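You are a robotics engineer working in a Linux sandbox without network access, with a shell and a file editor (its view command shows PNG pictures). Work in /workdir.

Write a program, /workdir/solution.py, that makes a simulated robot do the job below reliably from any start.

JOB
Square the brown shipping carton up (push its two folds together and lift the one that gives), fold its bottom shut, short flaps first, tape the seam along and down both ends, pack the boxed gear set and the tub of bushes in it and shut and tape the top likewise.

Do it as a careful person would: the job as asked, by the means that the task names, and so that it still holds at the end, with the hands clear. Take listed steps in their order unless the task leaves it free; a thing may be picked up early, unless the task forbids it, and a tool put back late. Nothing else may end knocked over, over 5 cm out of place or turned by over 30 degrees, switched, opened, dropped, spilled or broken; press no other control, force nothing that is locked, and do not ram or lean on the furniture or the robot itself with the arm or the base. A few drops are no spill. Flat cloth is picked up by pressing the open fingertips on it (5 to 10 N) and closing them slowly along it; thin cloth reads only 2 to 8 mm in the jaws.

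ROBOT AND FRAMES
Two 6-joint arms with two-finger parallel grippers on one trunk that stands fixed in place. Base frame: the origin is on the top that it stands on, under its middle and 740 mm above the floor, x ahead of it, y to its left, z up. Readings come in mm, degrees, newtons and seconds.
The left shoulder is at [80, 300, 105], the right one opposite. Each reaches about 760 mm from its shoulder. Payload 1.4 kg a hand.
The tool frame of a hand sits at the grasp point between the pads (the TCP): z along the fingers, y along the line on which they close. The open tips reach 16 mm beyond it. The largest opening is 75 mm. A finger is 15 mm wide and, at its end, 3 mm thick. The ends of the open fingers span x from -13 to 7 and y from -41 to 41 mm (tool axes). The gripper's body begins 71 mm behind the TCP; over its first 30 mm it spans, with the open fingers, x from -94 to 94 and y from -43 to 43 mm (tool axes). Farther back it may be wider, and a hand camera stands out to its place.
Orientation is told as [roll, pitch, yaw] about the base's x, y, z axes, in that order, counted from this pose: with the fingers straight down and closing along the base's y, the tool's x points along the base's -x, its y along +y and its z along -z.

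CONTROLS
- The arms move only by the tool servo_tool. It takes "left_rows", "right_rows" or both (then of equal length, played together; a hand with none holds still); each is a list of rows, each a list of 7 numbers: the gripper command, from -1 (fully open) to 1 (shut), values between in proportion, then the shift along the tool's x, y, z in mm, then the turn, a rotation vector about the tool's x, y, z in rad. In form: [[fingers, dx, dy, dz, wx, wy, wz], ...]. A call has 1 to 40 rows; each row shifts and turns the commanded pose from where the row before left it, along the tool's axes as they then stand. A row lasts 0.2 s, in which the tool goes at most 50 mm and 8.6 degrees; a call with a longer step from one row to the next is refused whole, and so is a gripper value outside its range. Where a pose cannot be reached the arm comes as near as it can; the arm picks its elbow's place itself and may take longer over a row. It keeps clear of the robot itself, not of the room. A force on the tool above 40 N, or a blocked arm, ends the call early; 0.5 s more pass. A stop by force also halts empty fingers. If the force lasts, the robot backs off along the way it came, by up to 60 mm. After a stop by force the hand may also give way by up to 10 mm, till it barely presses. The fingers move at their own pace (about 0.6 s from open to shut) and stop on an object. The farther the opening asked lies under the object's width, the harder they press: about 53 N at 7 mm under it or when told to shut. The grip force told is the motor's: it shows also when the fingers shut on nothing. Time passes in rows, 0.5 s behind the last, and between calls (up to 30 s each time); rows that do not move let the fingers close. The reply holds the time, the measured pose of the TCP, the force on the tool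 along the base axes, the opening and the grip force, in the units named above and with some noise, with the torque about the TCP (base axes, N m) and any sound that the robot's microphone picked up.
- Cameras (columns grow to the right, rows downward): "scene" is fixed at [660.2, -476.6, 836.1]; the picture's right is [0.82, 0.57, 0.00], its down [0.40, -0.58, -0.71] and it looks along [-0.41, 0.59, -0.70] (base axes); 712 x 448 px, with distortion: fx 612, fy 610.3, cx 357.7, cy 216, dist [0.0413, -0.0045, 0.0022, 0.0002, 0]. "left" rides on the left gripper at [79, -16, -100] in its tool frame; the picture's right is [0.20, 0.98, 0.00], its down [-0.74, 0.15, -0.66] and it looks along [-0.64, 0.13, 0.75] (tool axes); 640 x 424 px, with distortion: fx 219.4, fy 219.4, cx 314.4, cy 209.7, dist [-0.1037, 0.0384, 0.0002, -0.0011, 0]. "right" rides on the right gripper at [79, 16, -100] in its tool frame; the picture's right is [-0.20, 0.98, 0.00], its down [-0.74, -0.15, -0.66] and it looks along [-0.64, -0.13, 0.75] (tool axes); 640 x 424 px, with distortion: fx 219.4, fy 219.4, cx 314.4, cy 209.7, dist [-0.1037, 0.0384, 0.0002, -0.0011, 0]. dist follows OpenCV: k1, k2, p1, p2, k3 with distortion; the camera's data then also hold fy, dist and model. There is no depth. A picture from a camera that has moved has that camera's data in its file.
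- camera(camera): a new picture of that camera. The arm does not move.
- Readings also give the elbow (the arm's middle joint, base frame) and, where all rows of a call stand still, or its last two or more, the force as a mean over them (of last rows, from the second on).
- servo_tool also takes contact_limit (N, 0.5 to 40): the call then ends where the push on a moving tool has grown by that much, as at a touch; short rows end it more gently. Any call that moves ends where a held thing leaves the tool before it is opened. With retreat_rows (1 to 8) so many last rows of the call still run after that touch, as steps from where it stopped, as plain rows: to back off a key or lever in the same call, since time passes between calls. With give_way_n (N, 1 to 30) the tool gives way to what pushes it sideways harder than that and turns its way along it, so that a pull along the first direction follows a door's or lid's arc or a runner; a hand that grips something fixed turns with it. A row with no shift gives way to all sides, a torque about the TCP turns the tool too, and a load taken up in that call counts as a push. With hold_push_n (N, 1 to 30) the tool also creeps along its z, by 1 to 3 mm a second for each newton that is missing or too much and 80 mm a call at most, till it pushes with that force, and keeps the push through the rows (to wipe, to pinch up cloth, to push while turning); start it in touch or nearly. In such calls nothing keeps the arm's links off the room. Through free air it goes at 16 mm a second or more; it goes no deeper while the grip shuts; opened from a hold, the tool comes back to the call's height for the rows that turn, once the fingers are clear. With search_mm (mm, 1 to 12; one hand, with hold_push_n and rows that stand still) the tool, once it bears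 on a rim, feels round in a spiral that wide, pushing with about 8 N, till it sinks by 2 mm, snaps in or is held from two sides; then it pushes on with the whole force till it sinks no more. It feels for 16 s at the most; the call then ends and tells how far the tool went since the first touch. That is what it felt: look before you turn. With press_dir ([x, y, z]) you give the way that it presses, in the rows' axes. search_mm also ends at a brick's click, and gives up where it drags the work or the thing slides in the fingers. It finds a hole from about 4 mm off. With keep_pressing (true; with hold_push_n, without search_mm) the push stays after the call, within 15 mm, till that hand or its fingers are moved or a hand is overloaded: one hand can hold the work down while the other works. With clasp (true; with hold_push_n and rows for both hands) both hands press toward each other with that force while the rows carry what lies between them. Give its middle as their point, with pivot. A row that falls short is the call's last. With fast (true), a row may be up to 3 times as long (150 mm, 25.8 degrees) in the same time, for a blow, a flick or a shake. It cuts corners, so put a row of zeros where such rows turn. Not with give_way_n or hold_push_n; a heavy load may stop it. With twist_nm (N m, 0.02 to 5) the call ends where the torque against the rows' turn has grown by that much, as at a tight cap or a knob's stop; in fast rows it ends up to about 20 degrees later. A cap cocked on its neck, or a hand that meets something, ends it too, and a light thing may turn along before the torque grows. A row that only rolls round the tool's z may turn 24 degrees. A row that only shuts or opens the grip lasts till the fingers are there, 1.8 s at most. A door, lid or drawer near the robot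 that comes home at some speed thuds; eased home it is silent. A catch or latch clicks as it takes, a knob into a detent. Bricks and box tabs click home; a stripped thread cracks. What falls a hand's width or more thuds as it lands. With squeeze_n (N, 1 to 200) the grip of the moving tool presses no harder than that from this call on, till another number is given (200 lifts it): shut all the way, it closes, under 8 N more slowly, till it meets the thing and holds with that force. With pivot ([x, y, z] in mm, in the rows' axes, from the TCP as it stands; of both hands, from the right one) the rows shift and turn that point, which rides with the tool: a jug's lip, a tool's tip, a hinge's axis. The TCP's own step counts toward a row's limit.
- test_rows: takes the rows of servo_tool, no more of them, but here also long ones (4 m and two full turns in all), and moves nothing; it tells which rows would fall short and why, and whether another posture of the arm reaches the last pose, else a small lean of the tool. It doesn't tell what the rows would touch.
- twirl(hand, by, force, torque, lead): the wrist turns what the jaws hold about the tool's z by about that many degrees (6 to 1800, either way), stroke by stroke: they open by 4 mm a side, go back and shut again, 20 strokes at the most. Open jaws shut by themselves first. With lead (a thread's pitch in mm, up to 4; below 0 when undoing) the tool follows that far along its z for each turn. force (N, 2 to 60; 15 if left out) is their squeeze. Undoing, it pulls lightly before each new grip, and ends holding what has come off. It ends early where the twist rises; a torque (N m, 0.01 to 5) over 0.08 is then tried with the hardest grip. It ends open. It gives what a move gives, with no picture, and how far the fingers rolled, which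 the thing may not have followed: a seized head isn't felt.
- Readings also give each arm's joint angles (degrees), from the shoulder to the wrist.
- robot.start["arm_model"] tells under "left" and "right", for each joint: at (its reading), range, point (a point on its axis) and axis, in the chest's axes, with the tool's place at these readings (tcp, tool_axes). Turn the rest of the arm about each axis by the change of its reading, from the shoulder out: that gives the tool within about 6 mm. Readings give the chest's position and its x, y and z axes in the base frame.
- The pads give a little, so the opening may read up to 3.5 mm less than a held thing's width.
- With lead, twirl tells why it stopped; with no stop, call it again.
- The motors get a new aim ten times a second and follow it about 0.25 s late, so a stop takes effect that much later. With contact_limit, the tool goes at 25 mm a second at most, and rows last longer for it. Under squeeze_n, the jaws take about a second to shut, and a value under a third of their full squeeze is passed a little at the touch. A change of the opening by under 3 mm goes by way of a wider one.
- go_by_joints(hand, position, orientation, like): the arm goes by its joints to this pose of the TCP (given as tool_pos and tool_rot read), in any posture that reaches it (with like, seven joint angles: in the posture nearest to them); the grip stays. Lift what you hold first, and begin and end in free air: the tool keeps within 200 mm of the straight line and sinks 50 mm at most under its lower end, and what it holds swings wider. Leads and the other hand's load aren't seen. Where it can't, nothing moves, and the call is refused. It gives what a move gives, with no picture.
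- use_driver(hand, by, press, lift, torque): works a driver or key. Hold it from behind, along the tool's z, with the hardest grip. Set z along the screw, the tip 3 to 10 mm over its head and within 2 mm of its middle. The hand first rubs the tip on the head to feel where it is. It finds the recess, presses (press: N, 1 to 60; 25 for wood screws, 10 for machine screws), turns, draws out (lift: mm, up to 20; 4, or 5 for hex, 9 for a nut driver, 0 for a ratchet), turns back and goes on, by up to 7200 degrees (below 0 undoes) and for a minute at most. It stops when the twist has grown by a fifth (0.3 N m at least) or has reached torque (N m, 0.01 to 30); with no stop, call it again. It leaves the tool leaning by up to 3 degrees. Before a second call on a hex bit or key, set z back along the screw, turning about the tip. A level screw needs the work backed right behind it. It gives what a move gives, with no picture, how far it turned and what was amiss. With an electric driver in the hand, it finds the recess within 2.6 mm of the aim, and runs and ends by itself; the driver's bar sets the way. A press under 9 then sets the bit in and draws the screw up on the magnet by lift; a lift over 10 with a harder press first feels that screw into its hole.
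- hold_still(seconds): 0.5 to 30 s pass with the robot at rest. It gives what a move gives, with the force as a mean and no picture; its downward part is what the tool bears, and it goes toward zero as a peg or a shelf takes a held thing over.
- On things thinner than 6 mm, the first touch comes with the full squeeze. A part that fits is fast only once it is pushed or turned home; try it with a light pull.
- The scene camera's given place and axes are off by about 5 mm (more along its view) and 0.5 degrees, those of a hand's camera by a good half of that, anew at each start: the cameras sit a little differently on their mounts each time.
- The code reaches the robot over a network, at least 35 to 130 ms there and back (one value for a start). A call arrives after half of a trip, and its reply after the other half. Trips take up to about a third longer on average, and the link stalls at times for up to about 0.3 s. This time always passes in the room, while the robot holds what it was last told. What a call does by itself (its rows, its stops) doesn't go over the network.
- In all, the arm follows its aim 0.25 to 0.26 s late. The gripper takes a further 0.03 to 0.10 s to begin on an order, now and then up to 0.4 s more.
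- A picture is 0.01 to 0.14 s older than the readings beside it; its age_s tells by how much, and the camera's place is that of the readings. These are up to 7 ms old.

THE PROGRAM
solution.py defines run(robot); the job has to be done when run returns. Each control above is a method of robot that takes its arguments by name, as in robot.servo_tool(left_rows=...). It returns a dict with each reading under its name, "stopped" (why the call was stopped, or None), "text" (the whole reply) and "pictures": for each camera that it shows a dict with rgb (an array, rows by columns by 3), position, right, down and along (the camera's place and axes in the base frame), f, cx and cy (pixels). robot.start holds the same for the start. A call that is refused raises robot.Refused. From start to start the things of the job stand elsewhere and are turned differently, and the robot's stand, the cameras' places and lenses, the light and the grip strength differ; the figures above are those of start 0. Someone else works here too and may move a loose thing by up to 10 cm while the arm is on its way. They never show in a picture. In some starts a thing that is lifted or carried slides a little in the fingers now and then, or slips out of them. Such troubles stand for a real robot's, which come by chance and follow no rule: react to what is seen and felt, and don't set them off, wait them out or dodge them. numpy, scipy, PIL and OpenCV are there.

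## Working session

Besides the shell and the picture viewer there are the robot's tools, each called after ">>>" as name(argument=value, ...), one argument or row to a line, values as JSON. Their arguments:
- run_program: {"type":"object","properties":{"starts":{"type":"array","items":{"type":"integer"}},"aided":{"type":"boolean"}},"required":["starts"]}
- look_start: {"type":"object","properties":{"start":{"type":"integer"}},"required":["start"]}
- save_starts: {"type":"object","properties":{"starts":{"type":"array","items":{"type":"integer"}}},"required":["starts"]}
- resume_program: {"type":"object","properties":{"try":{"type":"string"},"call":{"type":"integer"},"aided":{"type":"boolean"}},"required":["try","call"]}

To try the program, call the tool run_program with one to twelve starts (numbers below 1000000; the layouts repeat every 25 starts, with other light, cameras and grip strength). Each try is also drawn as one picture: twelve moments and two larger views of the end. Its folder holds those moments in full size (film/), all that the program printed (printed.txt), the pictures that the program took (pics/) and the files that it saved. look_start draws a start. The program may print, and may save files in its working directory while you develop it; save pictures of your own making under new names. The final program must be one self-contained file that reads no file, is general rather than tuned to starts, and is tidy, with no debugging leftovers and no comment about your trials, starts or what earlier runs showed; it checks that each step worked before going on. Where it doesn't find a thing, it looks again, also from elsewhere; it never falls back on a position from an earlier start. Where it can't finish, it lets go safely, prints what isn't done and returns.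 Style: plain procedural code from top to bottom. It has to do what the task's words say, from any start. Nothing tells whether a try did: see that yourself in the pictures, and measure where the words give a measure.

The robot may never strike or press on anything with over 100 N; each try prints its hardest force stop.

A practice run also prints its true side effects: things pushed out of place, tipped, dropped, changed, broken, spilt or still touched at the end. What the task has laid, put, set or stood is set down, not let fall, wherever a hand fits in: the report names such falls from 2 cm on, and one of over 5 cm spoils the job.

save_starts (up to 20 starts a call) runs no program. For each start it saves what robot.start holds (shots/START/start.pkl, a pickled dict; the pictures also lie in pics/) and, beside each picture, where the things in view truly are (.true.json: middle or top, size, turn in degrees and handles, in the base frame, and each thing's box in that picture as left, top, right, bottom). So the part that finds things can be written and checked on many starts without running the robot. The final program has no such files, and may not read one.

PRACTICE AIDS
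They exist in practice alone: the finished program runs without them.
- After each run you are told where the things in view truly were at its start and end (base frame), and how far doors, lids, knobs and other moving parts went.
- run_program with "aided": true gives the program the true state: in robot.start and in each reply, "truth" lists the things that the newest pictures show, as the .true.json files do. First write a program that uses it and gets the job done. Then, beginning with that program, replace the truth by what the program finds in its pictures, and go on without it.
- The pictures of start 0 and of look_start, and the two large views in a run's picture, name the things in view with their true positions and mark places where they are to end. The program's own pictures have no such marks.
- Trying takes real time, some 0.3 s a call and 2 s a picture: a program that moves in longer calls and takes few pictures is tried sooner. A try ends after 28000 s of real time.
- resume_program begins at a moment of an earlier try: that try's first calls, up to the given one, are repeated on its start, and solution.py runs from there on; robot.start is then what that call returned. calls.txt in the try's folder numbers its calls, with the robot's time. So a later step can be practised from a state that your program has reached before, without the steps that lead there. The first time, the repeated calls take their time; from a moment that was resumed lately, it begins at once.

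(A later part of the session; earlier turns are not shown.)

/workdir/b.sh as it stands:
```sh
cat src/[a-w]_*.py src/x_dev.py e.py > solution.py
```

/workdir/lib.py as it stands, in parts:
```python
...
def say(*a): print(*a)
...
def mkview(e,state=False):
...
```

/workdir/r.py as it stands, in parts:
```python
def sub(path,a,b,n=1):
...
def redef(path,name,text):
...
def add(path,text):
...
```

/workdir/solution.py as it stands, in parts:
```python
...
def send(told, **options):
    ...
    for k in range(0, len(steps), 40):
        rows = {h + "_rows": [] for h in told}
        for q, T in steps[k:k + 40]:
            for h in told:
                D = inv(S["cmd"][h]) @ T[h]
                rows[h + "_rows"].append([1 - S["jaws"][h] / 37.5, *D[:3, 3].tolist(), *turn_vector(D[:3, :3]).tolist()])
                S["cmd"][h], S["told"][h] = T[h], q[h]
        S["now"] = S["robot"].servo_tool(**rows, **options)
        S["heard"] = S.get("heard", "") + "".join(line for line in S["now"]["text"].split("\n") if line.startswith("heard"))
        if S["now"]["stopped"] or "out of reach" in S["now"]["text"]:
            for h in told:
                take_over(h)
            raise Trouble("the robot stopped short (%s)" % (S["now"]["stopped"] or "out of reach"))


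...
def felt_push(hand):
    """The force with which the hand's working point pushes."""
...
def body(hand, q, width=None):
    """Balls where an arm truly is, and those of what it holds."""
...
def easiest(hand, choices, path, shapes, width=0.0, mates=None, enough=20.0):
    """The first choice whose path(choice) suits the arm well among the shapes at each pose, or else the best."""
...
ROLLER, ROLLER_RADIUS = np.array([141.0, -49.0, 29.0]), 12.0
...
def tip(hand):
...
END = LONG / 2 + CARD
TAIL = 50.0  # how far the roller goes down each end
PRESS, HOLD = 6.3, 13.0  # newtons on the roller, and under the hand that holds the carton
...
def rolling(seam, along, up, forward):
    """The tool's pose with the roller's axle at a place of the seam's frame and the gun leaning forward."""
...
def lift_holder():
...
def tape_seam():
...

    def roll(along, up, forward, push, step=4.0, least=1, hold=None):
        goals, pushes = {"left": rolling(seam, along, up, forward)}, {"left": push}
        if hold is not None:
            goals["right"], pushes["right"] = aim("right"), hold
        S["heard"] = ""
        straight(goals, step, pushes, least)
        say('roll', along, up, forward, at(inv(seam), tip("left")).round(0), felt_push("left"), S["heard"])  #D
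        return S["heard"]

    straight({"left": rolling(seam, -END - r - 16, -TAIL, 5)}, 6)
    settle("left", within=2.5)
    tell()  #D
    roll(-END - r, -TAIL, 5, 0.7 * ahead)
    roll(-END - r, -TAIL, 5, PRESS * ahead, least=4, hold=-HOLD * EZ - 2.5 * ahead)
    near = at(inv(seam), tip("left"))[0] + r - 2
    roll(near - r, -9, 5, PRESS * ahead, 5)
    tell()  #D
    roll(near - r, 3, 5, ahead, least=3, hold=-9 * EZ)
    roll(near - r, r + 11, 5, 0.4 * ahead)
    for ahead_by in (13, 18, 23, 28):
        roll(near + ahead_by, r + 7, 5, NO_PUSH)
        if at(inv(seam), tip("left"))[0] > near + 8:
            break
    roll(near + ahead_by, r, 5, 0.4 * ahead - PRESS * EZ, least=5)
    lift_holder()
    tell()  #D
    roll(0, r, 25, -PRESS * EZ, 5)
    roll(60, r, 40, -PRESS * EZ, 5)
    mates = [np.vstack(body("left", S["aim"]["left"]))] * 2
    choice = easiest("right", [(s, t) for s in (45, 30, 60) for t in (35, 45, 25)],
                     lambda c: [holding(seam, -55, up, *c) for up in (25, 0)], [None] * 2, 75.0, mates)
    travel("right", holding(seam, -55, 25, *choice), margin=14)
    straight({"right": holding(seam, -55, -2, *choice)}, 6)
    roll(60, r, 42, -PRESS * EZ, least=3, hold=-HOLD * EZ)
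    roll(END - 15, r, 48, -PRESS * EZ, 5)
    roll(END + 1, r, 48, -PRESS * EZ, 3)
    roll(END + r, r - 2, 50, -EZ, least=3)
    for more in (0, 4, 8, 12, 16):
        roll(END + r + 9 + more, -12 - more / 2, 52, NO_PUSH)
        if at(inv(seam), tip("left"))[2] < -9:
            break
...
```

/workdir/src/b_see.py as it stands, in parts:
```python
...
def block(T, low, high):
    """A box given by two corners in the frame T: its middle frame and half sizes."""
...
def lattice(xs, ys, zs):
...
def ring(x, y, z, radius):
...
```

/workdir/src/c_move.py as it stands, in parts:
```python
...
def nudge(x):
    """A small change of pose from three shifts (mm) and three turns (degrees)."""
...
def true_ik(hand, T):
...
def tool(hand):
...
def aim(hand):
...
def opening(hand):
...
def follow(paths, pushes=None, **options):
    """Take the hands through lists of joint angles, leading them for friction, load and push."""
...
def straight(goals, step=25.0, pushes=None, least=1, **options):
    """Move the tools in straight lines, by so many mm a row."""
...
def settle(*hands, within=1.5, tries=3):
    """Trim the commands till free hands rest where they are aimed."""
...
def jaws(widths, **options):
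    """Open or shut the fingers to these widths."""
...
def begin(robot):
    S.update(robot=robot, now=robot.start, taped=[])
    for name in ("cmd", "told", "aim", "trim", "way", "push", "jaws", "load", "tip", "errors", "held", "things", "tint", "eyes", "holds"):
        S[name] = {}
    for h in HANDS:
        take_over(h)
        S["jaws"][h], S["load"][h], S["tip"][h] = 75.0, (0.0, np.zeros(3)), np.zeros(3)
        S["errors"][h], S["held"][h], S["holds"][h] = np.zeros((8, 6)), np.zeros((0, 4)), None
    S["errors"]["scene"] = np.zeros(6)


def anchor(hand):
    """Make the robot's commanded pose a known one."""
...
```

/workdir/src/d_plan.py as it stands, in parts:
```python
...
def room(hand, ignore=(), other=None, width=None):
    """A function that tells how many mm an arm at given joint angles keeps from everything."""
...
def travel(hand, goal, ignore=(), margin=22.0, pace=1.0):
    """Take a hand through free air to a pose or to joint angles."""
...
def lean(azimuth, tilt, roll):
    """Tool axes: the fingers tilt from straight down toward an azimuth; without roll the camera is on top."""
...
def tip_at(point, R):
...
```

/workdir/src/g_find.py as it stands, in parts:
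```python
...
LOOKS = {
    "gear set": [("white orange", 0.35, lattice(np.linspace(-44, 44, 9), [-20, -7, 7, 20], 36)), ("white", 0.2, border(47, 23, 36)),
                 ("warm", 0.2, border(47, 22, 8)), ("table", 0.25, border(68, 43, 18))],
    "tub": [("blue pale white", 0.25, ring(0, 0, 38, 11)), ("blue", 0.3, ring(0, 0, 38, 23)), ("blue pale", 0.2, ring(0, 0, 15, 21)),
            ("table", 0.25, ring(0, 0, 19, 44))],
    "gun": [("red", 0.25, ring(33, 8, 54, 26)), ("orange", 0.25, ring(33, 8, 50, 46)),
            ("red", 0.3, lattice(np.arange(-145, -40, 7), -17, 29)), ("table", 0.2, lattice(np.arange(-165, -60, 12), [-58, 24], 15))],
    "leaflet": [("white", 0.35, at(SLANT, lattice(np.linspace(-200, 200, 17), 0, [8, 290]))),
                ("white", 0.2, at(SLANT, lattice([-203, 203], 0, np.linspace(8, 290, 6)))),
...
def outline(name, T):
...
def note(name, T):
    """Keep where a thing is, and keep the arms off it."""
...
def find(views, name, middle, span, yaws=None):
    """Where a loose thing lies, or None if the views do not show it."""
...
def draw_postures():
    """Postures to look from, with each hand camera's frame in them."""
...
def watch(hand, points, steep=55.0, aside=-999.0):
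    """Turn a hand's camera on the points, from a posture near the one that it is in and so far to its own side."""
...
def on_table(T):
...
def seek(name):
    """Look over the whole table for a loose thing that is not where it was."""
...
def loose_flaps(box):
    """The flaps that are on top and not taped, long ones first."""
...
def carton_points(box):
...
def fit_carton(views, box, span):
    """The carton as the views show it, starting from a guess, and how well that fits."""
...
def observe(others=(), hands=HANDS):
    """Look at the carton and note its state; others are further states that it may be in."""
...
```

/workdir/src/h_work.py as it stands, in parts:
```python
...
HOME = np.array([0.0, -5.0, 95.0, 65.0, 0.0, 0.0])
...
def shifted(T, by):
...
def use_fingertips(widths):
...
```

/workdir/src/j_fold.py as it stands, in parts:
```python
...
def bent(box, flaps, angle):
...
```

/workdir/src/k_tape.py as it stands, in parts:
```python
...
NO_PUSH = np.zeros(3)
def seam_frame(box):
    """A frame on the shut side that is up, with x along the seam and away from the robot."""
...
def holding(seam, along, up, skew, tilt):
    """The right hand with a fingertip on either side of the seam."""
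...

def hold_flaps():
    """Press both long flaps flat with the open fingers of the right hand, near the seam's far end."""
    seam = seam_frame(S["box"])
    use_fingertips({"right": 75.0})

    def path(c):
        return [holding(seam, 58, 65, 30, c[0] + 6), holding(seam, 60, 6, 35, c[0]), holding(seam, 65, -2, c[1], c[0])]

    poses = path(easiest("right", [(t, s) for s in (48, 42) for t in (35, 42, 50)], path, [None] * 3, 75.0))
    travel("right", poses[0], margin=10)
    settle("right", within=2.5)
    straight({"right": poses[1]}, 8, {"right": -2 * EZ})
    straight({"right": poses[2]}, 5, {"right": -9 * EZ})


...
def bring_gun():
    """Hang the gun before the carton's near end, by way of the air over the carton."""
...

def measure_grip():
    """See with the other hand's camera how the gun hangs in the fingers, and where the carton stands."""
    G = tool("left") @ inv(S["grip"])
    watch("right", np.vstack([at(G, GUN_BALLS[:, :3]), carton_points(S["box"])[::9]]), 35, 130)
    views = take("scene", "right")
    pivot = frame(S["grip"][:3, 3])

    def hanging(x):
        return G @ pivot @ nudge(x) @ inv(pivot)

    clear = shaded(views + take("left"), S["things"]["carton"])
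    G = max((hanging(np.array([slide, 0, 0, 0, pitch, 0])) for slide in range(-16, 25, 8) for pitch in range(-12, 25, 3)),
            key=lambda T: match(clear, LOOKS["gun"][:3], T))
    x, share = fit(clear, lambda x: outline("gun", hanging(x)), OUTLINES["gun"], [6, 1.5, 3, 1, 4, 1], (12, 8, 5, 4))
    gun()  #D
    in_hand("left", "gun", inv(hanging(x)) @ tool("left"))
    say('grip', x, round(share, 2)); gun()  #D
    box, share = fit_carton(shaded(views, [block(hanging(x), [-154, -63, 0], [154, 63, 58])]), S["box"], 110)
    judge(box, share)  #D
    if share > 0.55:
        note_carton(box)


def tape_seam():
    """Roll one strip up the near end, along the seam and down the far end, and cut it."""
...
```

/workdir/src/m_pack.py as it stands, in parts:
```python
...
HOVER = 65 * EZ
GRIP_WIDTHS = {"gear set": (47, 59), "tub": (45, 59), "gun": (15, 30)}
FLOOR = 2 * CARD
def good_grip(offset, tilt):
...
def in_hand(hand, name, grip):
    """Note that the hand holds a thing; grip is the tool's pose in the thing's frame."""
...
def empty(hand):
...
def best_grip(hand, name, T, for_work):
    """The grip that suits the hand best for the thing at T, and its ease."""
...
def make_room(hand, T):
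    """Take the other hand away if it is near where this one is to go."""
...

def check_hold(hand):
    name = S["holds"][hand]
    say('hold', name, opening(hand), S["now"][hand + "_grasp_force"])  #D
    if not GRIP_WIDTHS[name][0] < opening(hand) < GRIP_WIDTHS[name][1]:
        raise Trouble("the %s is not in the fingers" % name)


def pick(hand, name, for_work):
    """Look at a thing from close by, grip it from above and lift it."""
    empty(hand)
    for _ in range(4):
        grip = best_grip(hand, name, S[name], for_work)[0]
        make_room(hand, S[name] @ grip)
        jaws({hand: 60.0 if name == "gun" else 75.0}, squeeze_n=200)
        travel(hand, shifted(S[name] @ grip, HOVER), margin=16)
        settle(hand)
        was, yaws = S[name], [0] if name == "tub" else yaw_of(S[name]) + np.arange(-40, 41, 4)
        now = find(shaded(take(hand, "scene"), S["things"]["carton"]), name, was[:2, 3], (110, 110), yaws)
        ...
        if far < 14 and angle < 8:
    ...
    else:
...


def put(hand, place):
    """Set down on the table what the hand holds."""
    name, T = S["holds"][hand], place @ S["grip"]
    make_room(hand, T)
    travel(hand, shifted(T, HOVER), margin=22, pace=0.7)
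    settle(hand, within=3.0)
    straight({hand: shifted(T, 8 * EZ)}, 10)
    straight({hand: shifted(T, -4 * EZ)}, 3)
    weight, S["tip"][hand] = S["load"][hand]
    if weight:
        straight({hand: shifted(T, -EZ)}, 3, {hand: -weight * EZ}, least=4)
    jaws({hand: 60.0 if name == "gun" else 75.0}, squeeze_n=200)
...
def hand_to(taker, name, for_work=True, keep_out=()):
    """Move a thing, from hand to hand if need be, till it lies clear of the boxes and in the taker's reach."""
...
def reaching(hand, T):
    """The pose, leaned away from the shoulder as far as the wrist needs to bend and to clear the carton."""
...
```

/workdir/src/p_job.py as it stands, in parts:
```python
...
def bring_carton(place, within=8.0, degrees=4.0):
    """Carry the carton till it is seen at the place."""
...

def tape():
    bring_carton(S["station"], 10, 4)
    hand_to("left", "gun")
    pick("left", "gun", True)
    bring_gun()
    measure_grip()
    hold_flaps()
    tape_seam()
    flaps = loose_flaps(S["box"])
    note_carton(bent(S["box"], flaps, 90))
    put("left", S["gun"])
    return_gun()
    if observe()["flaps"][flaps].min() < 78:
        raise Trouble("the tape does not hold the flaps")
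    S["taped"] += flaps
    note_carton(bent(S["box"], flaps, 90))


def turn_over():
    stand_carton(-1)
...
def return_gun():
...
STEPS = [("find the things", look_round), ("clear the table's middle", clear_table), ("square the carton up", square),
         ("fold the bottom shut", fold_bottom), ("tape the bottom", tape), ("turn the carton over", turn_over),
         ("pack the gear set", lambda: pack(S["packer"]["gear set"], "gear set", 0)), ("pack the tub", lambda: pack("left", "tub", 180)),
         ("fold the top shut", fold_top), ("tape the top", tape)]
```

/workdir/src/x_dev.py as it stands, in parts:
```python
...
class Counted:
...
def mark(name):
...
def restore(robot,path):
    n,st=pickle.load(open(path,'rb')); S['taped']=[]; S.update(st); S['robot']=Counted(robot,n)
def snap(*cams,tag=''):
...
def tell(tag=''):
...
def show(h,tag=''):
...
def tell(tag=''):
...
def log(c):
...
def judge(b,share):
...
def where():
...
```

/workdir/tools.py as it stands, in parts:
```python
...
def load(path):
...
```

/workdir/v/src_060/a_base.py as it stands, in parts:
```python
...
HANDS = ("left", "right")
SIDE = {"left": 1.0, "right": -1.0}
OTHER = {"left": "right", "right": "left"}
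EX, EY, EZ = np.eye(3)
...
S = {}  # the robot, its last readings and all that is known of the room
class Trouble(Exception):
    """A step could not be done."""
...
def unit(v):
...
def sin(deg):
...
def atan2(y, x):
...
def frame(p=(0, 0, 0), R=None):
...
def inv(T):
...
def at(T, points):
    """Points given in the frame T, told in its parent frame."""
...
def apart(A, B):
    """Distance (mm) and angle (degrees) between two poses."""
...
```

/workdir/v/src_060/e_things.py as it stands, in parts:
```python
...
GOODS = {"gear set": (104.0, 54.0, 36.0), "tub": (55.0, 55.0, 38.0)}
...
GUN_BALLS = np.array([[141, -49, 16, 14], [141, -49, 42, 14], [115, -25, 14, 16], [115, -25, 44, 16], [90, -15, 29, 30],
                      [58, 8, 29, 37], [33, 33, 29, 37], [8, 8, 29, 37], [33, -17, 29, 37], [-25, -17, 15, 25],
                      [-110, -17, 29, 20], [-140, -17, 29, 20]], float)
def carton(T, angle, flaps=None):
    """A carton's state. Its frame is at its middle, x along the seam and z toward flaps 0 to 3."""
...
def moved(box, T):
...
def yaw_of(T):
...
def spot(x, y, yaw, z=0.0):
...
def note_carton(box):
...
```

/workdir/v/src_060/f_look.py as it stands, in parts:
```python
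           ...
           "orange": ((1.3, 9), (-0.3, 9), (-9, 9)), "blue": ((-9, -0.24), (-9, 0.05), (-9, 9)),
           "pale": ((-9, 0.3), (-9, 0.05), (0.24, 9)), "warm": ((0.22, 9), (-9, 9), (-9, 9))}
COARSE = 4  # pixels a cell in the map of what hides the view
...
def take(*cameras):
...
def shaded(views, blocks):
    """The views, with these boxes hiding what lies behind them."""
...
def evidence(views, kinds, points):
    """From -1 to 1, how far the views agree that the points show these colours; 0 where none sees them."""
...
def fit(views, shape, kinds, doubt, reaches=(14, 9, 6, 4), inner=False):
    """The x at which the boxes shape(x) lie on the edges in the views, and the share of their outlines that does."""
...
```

View /workdir/v/a.png

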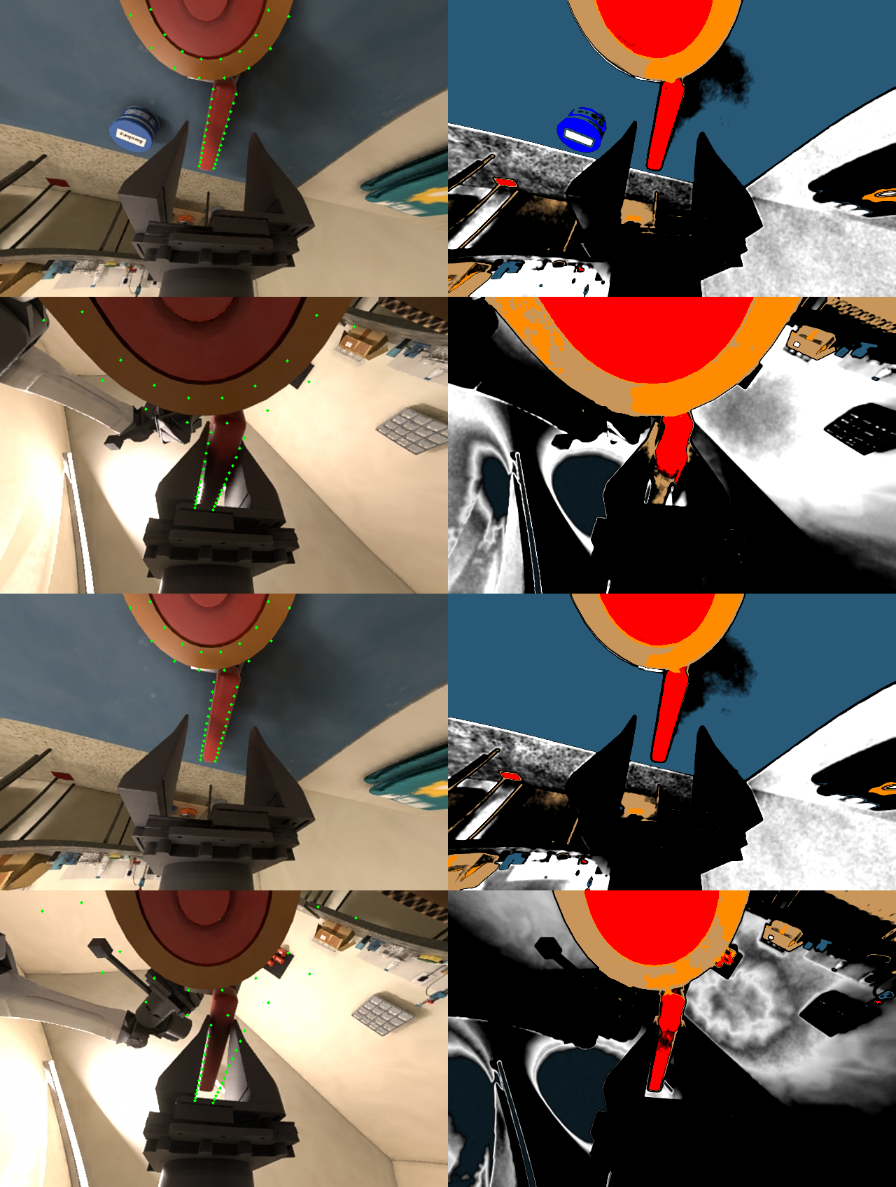

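```bash
cd /workdir && python3 - <<'E'
from r import *
sub('g_','''    "leaflet": [("white", 0.35''','''    "held gun": [("red", 0.3, ring(33, 8, 53, 34)), ("orange card", 0.3, ring(33, 8, 53, 42)), ("orange card", 0.1, ring(33, 8, 53, 51)),
                 ("red", 0.3, lattice(np.arange(-148, -39, 9), -17, [18, 29, 40]))],
    "leaflet": [("white", 0.35''')
sub('m_','''def pick(hand, name, for_work):''','''def see_grip(hand, views):
    """Note how the gun hangs in the fingers, where it may have slid or sagged; True if it is still held well."""
    G, pivot = tool(hand) @ inv(S["grip"]), frame(S["grip"][:3, 3])
    views = shaded(views, S["things"]["carton"])

    def hanging(x):
        return G @ pivot @ nudge(x) @ inv(pivot)

    slips = lattice(np.arange(-16, 29, 4), np.arange(-40, 5, 4), np.arange(-12, 31, 3))
    poses = [hanging([along, 0, out, 0, sag, 0]) for along, out, sag in slips]
    scores = sum(weight * evidence(views, kinds, np.array([at(T, points) for T in poses])).mean(1)
                 for kinds, weight, points in LOOKS["held gun"]) - 0.002 * np.linalg.norm(slips, axis=1)
    G = poses[scores.argmax()]
    x, share = fit(views, lambda x: outline("gun", hanging(x)), "red orange card", [6, 1.5, 4, 1, 4, 1], (8, 5, 4))
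    in_hand(hand, "gun", inv(hanging(x)) @ tool(hand))
    say('grip', slips[scores.argmax()], scores.max().round(2), x, round(share, 2), S["grip"][:3, 3], atan2(S["grip"][0, 2], -S["grip"][2, 2]).round(1)); gun(hand)  #D
    return S["grip"][2, 3] < 33 and abs(S["grip"][0, 2]) < sin(13)


def pick(hand, name, for_work):''')
E
cat > t21.py <<'E'
from lib import *
def gun(h):
    t=[t for t in e['truth'] if t['name']=='red tape gun'][0]
    G=tool(h)@inv(S['grip']); say('   G centre',at(inv(G),t['centre']).round(0),'handle',at(inv(G),t['handles'][0]).round(0))
for run,lo,hi in (('062_start9',230,240),('068_start9',489,495)):
    L=pickle.load(open(f'runs/{run}/log.pkl','rb'))
    es=[e for e in L if lo<e['call']<hi]
    for cams in (('left',),('left','scene'),('left','scene','right')):
        vs=[mkview(e,True) for e in es if e['cam'] in cams]; e=es[-1]; t=time.time()
        print(run,cams,see_grip('left',vs),round(time.time()-t,2))
E
python3 t21.py
```

```text
grip [ 0. -4.  3.] 0.42 [-0.7  0.3  0.3  0.   0.1  0.3] 0.35 [-57.5 -17.3  23.7] -0.9Traceback (most recent call last):
  File "/workdir/t21.py", line 10, in <module>
    print(run,cams,see_grip('left',vs),round(time.time()-t,2))
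                   ~~~~~~~~^^^^^^^^^^^
  File "<string>", line 91, in see_grip
NameError: name 'gun' is not defined
```

```bash
cd /workdir && sed -i 's/^for run,lo,hi/import lib; lib.gun=gun\nfor run,lo,hi/' t21.py && python3 t21.py
```

```text
grip [ 0. -4.  3.] 0.42 [-0.7  0.3  0.3  0.   0.1  0.3] 0.35 [-57.5 -17.3  23.7] -0.9
   G centre [-2.  4. 31.] handle [-95. -13.  35.]
062_start9 ('left',) True 0.18
grip [  4. -12.  -6.] 0.35 [-1.2  1.2  0.4 -0.1  1.4  0.1] 0.61 [-59.8 -18.3  32. ] -8.6
   G centre [-3.  3. 32.] handle [-95. -14.  49.]
062_start9 ('left', 'scene') True 0.25
grip [ 0. -4.  3.] 0.36 [-2.2  0.5  1.8  0.2  1.4 -0.5] 0.66 [-56.  -17.4  22.2] 0.4
   G centre [-1.  4. 31.] handle [-94. -13.  33.]
062_start9 ('left', 'scene', 'right') True 0.31
grip [-16.  -8.  30.] 0.38 [ 4.   0.3  0.6 -0.  -1.2  0.2] 0.59 [-51.9 -17.3  34.2] 24.8
   G centre [ 4.  3. 26.] handle [-85. -14.  -4.]
068_start9 ('left',) False 0.16
grip [-16. -36.  15.] 0.44 [ 1.7  0.1  1.   0.2 -2.7 -0.1] 0.52 [-51.8 -16.9  57.7] 8.3
   G centre [-1.  4. 34.] handle [-94. -14.  31.]
068_start9 ('left', 'scene') False 0.22
grip [-16. -32.  18.] 0.38 [ 5.1 -0.1  1.3  0.3 -7.4  0.2] 0.53 [-53.5 -16.8  53.7] 6.6
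   G centre [-3.  4. 29.] handle [-96. -14.  28.]
068_start9 ('left', 'scene', 'right') False 0.31
```

```bash
cd /workdir && python3 - <<'E'
from r import *
sub('m_','GRIP_WIDTHS = {"gear set": (47, 59), "tub": (45, 59), "gun": (15, 30)}','GRIP_WIDTHS = {"gear set": (30, 60), "tub": (30, 60), "gun": (15, 30)}')
sub('m_','''    G, pivot = tool(hand) @ inv(S["grip"]), frame(S["grip"][:3, 3])
    views = shaded''','''    G, pivot = tool(hand) @ inv(S["first grip"]), frame(S["first grip"][:3, 3])
    views = shaded''')
sub('m_','np.arange(-12, 31, 3))','np.arange(-3, 31, 3))')
redef('m_','check_hold','''
def holds_on(hand):
    name = S["holds"][hand]
    say('hold', name, opening(hand))  #D
    return GRIP_WIDTHS[name][0] < opening(hand) < GRIP_WIDTHS[name][1]


def check_hold(hand):
    if not holds_on(hand):
        raise Trouble("the %s has slipped out of the fingers" % S["holds"][hand])


def release(hand, name):
    jaws({hand: 60.0 if name == "gun" else 75.0}, squeeze_n=200)
    empty(hand)
''')
redef('m_','pick','''
def hover_over(hand, name, for_work):
    """Bring the open hand over a thing and look at it from there, till it lies as expected; gives the grip."""
    for _ in range(4):
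        grip = best_grip(hand, name, S[name], for_work)[0]
        make_room(hand, S[name] @ grip)
        travel(hand, shifted(S[name] @ grip, HOVER), margin=16)
        settle(hand)
        was, yaws = S[name], [0] if name == "tub" else yaw_of(S[name]) + np.arange(-40, 41, 4)
        now = find(shaded(take(hand, "scene"), S["things"]["carton"]), name, was[:2, 3], (110, 110), yaws)
        far, angle = apart(was, seek(name) if now is None else note(name, now))
        if far < 14 and angle < 8:
            return grip
    raise Trouble("the %s does not stay where it is seen" % name)


def pick(hand, name, for_work):
    """Grip a thing from above and lift it; grip it anew if it is missed or slips."""
    for _ in range(4):
        release(hand, name)
        grip = S["first grip"] = hover_over(hand, name, for_work)
        T = S[name] @ grip
        straight({hand: shifted(T, 34 * EZ)}, 10)
        settle(hand)
        straight({hand: T}, 8)
        if tool(hand)[2, 3] > T[2, 3] + 9:
            say('came down on it')  #D
            straight({hand: shifted(T, HOVER)}, 10)
            continue
        jaws({hand: 0.0}, squeeze_n=200 if name == "gun" else 35)
        in_hand(hand, name, grip)
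        straight({hand: shifted(T, HOVER)}, 10)
        if not holds_on(hand):
            note(name, S[name])
        elif name != "gun" or see_grip(hand, take(hand, "scene")):
            return
        else:
            set_down(hand, S[name])
    release(hand, name)
    raise Trouble("the %s does not stay in the fingers" % name)


def set_down(hand, place):
    """Lower what the hand holds over a place on the table, and let go."""
    name, T = S["holds"][hand], place @ S["grip"]
    straight({hand: shifted(T, 8 * EZ)}, 10)
    check_hold(hand)
    straight({hand: shifted(T, -4 * EZ)}, 3)
    weight, S["tip"][hand] = S["load"][hand]
    if weight:
        straight({hand: shifted(T, -EZ)}, 3, {hand: -weight * EZ}, least=4)
    release(hand, name)
    straight({hand: shifted(T, HOVER)}, 14)
    note(name, place)
''')
redef('m_','put','''
def put(hand, place):
    """Carry what the hand holds to a place on the table and set it down."""
    make_room(hand, place @ S["grip"])
    travel(hand, shifted(place @ S["grip"], HOVER), margin=22, pace=0.7)
    settle(hand, within=3.0)
    check_hold(hand)
    if S["holds"][hand] == "gun":
        see_grip(hand, take(hand, "scene"))
    set_down(hand, place)
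''')
redef('m_','pack','''
def lower_in(hand, name, end):
    """Set one of the goods down at one end of the open carton."""
    def inside(x, z):
        seam = seam_frame(S["box"])
        return reaching(hand, spot(*seam[:2, 3], yaw_of(seam) + end, FLOOR) @ frame([x, 0, z]) @ good_grip(0, 38))

    way = [(48, 205), (52, 153), (62, 135), (62, 85), (54, 50)]
    observe(hands=[OTHER[hand]])
    make_room(hand, inside(*way[0]))
    travel(hand, inside(*way[0]), margin=20, pace=0.7)
    settle(hand, within=2.5)
    check_hold(hand)
    for point in way[1:] + [(54, 8)]:
        straight({hand: inside(*point)}, 9)
    show(hand)  #D
    straight({hand: inside(54, -3)}, 3)
    show(hand); tell()  #D
    jaws({hand: 70.0})
    empty(hand)
    for point in way[::-1]:
        straight({hand: inside(*point)}, 14)


def is_packed(hand, name):
    """Look into the carton for the colour of one of the goods."""
    points = at(on_table(S["box"]["T"]), lattice(np.arange(-100, 101, 5), np.arange(-65, 66, 5), FLOOR + GOODS[name][2]))
    make_room(hand, tip_at(points.mean(0) + 220 * EZ, lean(-45 * SIDE[hand], 30, 0)))
    watch(hand, points[::37], 82)
    views = shaded(take(hand), S["things"]["carton"])
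    area = 25 * (evidence(views, "blue" if name == "tub" else "paper", points) > 0.3).sum()
    say('packed', name, area)  #D
    return area > 400


def pack(name, end):
    hand = S["packer"][name]
    if name not in S["fetched"] or not is_packed(hand, name):
        hand_to(hand, name)
        pick(hand, name, True)
        S["fetched"].append(name)
        lower_in(hand, name, end)
        if not is_packed(hand, name):
            raise Trouble("the %s is not seen in the carton" % name)
    S["things"].pop(name, None)
''')
sub('f_','"pale": ((-9, 0.3)','"paper": ((0.15, 0.68), (-0.14, 0.08), (-9, 9)), "pale": ((-9, 0.3)')
sub('c_','taped=[])','taped=[], fetched=[])')
sub('p_','''lambda: pack(S["packer"]["gear set"], "gear set", 0)), ("pack the tub", lambda: pack("left", "tub", 180))''','''partial(pack, "gear set", 0)), ("pack the tub", partial(pack, "tub", 180))''')
redef('k_','hold_flaps','''
def hold_flaps():
    """Press both long flaps flat with the open fingers of the right hand, near the seam's far end."""
    seam = seam_frame(S["box"])
    use_fingertips({"right": 75.0})
    travel("right", holding(seam, 58, 65, 36, 46), margin=10)
    settle("right", within=2.5)
    straight({"right": holding(seam, 60, 6, 38, 40)}, 8, {"right": -2 * EZ})
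    straight({"right": holding(seam, 65, -2, 50, 40)}, 5, {"right": -9 * EZ})
''')
redef('k_','measure_grip','''
def measure_grip():
    """See with the other hand's camera how the gun hangs in the fingers, and where the carton stands."""
    G = tool("left") @ inv(S["grip"])
    watch("right", np.vstack([at(G, GUN_BALLS[:, :3]), carton_points(S["box"])[::9]]), 35, 130)
    check_hold("left")
    views = take("scene", "right")
    if not see_grip("left", views + take("left")):
        raise Trouble("the gun has slid in the fingers")
    box, share = fit_carton(shaded(views, [block(tool("left") @ inv(S["grip"]), [-154, -63, 0], [154, 63, 58])]), S["box"], 110)
    judge(box, share)  #D
    if share > 0.55 and apart(box["T"], S["box"]["T"])[0] > 20:
        raise Trouble("the carton has been moved")
''')
add('p_','''
def back_off(hand):
    """Stop pushing and draw the hand back from what it touches."""
    follow({hand: [S["aim"][hand]] * 2}, {hand: NO_PUSH})
    T, gap = aim(hand), room(hand)
    ways = [true_ik(hand, shifted(T, d * unit(way))) for d in (25, 50) for way in (EZ, EZ - T[:3, 2], -T[:3, 2])]
    best = max([S["aim"][hand]] + [q for q, spare in ways if spare > 0], key=lambda q: min(gap(q), 25))
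    follow({hand: np.linspace(S["aim"][hand], best, 6)})
    anchor(hand)


def let_go():
    """Free both hands, set down what they hold, and look again at all that may have moved."""
    for hand in HANDS:
        back_off(hand)
    for hand in HANDS:
        name = S["holds"][hand]
        if name and holds_on(hand):
            put(hand, S[name])
        elif name:
            release(hand, name)
            seek(name)
    if "table" in S:
        observe()


def attempt(name, step):
    """Do a step; True if it worked."""
    try:
        step()
    except (Trouble, S["robot"].Refused) as why:
        where()  #D
        print("Could not %s: %s" % (name, why))
        return False
    return True


def run(robot):
    begin(robot)
    draw_postures()
    for hand in HANDS:
        anchor(hand)
    for k, (name, step) in enumerate(STEPS):
        for _ in range(3):
            if attempt(name, step):
                break
            attempt("let go", let_go)
        else:
            print("Not done: " + ", ".join(name for name, _ in STEPS[k:]))
            break
    for hand in HANDS:
        attempt("take the %s hand clear" % hand, partial(travel, hand, HOME))
''')
sub('p_','''("tape the top", tape)]''','''("tape the top", tape)]''')
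redef('p_','tape','''
def tape():
    flaps = loose_flaps(S["box"])
    if flaps:
        bring_carton(S["station"], 10, 4)
        hand_to("left", "gun")
        pick("left", "gun", True)
        bring_gun()
        measure_grip()
        hold_flaps()
        whole = tape_seam()
        note_carton(bent(S["box"], flaps, 90))
        put("left", S["gun"])
        if observe()["flaps"][flaps].min() < 78 or not whole:
            raise Trouble("the tape does not hold the flaps from end to end")
        S["taped"] += flaps
        note_carton(bent(S["box"], flaps, 90))
    return_gun()
''')
redef('x_','steps','''
def steps(robot,first=0,last=99,state=None,tries=3):
    if state is True: pass
    elif state: restore(robot,f'/workdir/runs/{state}/state_{first}.pkl')
    else:
        begin(Counted(robot)); draw_postures()
        for h in HANDS: anchor(h)
    for k,(name,step) in list(enumerate(STEPS))[first:last]:
        S['stage']=k
        for _ in range(tries):
            if attempt(name,step): break
            if tries>1: attempt("let go", let_go)
        else: return
        mark(k+1)
    if last==99:
        for hand in HANDS: attempt("clear", partial(travel, hand, HOME))
        take('scene'); tell()
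''')
sub('x_',"S['taped']=[];","S['taped']=[]; S['fetched']=[];")
E
grep -n "whole" src/k_tape.py
```

```text
(no output)
```

```bash
cd /workdir && python3 - <<'E'
from r import *
redef('k_','tape_seam','''
def roll(along, up, forward, push, step=4.0, least=1, hold=None):
    """Take the roller to a place of the seam's frame with a push (along, up); gives what is heard on the way."""
    seam = seam_frame(S["box"])
    goals, pushes = {"left": rolling(seam, along, up, forward)}, {"left": seam[:3, [0, 2]] @ push}
    if hold is not None:
        goals["right"], pushes["right"] = aim("right"), seam[:3, [0, 2]] @ hold
    before = len(S["heard"])
    straight(goals, step, pushes, least)
    say('roll', round(along), up, forward, roller().round(0), felt_push("left"), S["heard"][before:])  #D
    return S["heard"][before:]


def roller():
    return at(inv(seam_frame(S["box"])), tip("left"))


def tape_near_end():
    """Stick the tape's end to the near wall and roll it up and over the edge; False if no tape comes off."""
    r = ROLLER_RADIUS
    for press in (PRESS, PRESS + 2, PRESS + 4):
        roll(-END - r - 16, -TAIL, 5, (0, 0), 6)
        settle("left", within=2.5)
        roll(-END - r, -TAIL, 5, (0.7, 0))
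        roll(-END - r, -TAIL, 5, (press, 0), least=4, hold=(-0.4 * press, -HOLD))
        near = roller()[0] + r - 2
        if "rip" in roll(near - r, -9, 5, (press, 0), 5):
            break
        roll(-END - r - 16, -12, 5, (0, 0), least=4, hold=(0, -9))
    else:
        return False
    tell()  #D
    roll(near - r, 3, 5, (1, 0), least=3, hold=(0, -9))
    roll(near - r, r + 11, 5, (0.4, 0))
    for ahead in (13, 18, 23, 28):
        roll(near + ahead, r + 7, 5, (0, 0))
        if roller()[0] > near + 8:
            break
    roll(near + ahead, r, 5, (0.4, -PRESS), least=5)
    return "snap" not in S["heard"]


def tape_along():
    """Roll the tape along the seam, and set the right hand on it behind the gun; False if it has torn."""
    seam, r = seam_frame(S["box"]), ROLLER_RADIUS
    roll(0, r, 25, (0, -PRESS), 5)
    if "rip" not in roll(60, r, 40, (0, -PRESS), 5) or "snap" in S["heard"]:
        return False
    mates = [np.vstack(body("left", S["aim"]["left"]))] * 2
    choice = easiest("right", [(s, t) for s in (45, 30, 60) for t in (35, 45, 25)],
                     lambda c: [holding(seam, -55, up, *c) for up in (25, 0)], [None] * 2, 75.0, mates)
    travel("right", holding(seam, -55, 25, *choice), margin=14)
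    straight({"right": holding(seam, -55, -2, *choice)}, 6)
    roll(60, r, 42, (0, -PRESS), least=3, hold=(0, -HOLD))
    roll(END - 15, r, 48, (0, -PRESS), 5)
    return True


def tape_far_end():
    """Roll the tape over the far edge and down the wall, and tip the blade into it; False if it ends too high."""
    r = ROLLER_RADIUS
    roll(END + 1, r, 48, (0, -PRESS), 3)
    roll(END + r, r - 2, 50, (0, -1), least=3)
    for more in (0, 4, 8, 12, 16):
        roll(END + r + 9 + more, -12 - more / 2, 52, (0, 0))
        if roller()[2] < -9:
            break
    roll(END + r, -13, 52, (-0.7, -0.5))
    roll(END + r, -13, 52, (-PRESS, -0.7), least=4, hold=(0.4 * PRESS, -HOLD))
    for pull in (0.7, 2.5, 5):
        roll(END + r, -TAIL, 52, (-PRESS, -pull), least=2)
        if roller()[2] < 12 - TAIL:
            break
    whole = roller()[2] < 20 - TAIL and "snap" not in S["heard"]
    tell()  #D
    for forward in (42, 35, 28, 20):
        if "snap" in roll(END + r, -TAIL, forward, (-PRESS, -0.7), 6):
            break
    roll(END + r + 8, -TAIL, forward, (0, 0), least=4, hold=(0, -6))
    roll(END + r + 25, 20 - TAIL, 45, (0, 0), 8)
    return whole


def tape_seam():
    """Lay one strip up the near end, along the seam and down the far end; True if it is whole."""
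    S["heard"] = ""
    whole = tape_near_end()
    lift_holder()
    if whole and tape_along():
        whole = tape_far_end()
        lift_holder()
        return whole
    roll(roller()[0], 80, np.interp(roller()[0], [-80, 60], [8, 40]), (0, 0), 10)
    return False
''')
sub('c_','''S["heard"] = S.get("heard", "") + "".join''','''S["heard"] += "".join''')
sub('c_','fetched=[])','fetched=[], heard="")')
sub('p_','''        note_carton(bent(S["box"], flaps, 90))
        put("left", S["gun"])''','''        note_carton(bent(S["box"], flaps, 90 if whole else 55))
        put("left", S["gun"])''')
E
cat > e.py <<'E'
def trial(robot): steps(robot)
E
sh b.sh; python3 -c "import solution" && python3 -m pyflakes solution.py 2>/dev/null | head
cat > s.sh <<'E'
# s.sh RUN : summary of all starts of a run
for d in $(ls -d runs/$1_start* | sort -t t -k3 -n); do echo "== $d $(grep MARK $d/out.txt | awk '{printf "%s:%s ",$2,$4}') $(grep real $d/out.txt)"
awk '/^MARK/{m=$2} /^EXC|^  !|^  F|ANCHOR|WATCHDOG|came down/{print "  [" m+0 "]" $0}' $d/out.txt | sed 's/attempt:[0-9]* > //; s/:[0-9]* >/ >/g; s/  */ /g' | cut -c1-${2:-170} | head -${3:-9}; done
E
```

```text
(no output)
```

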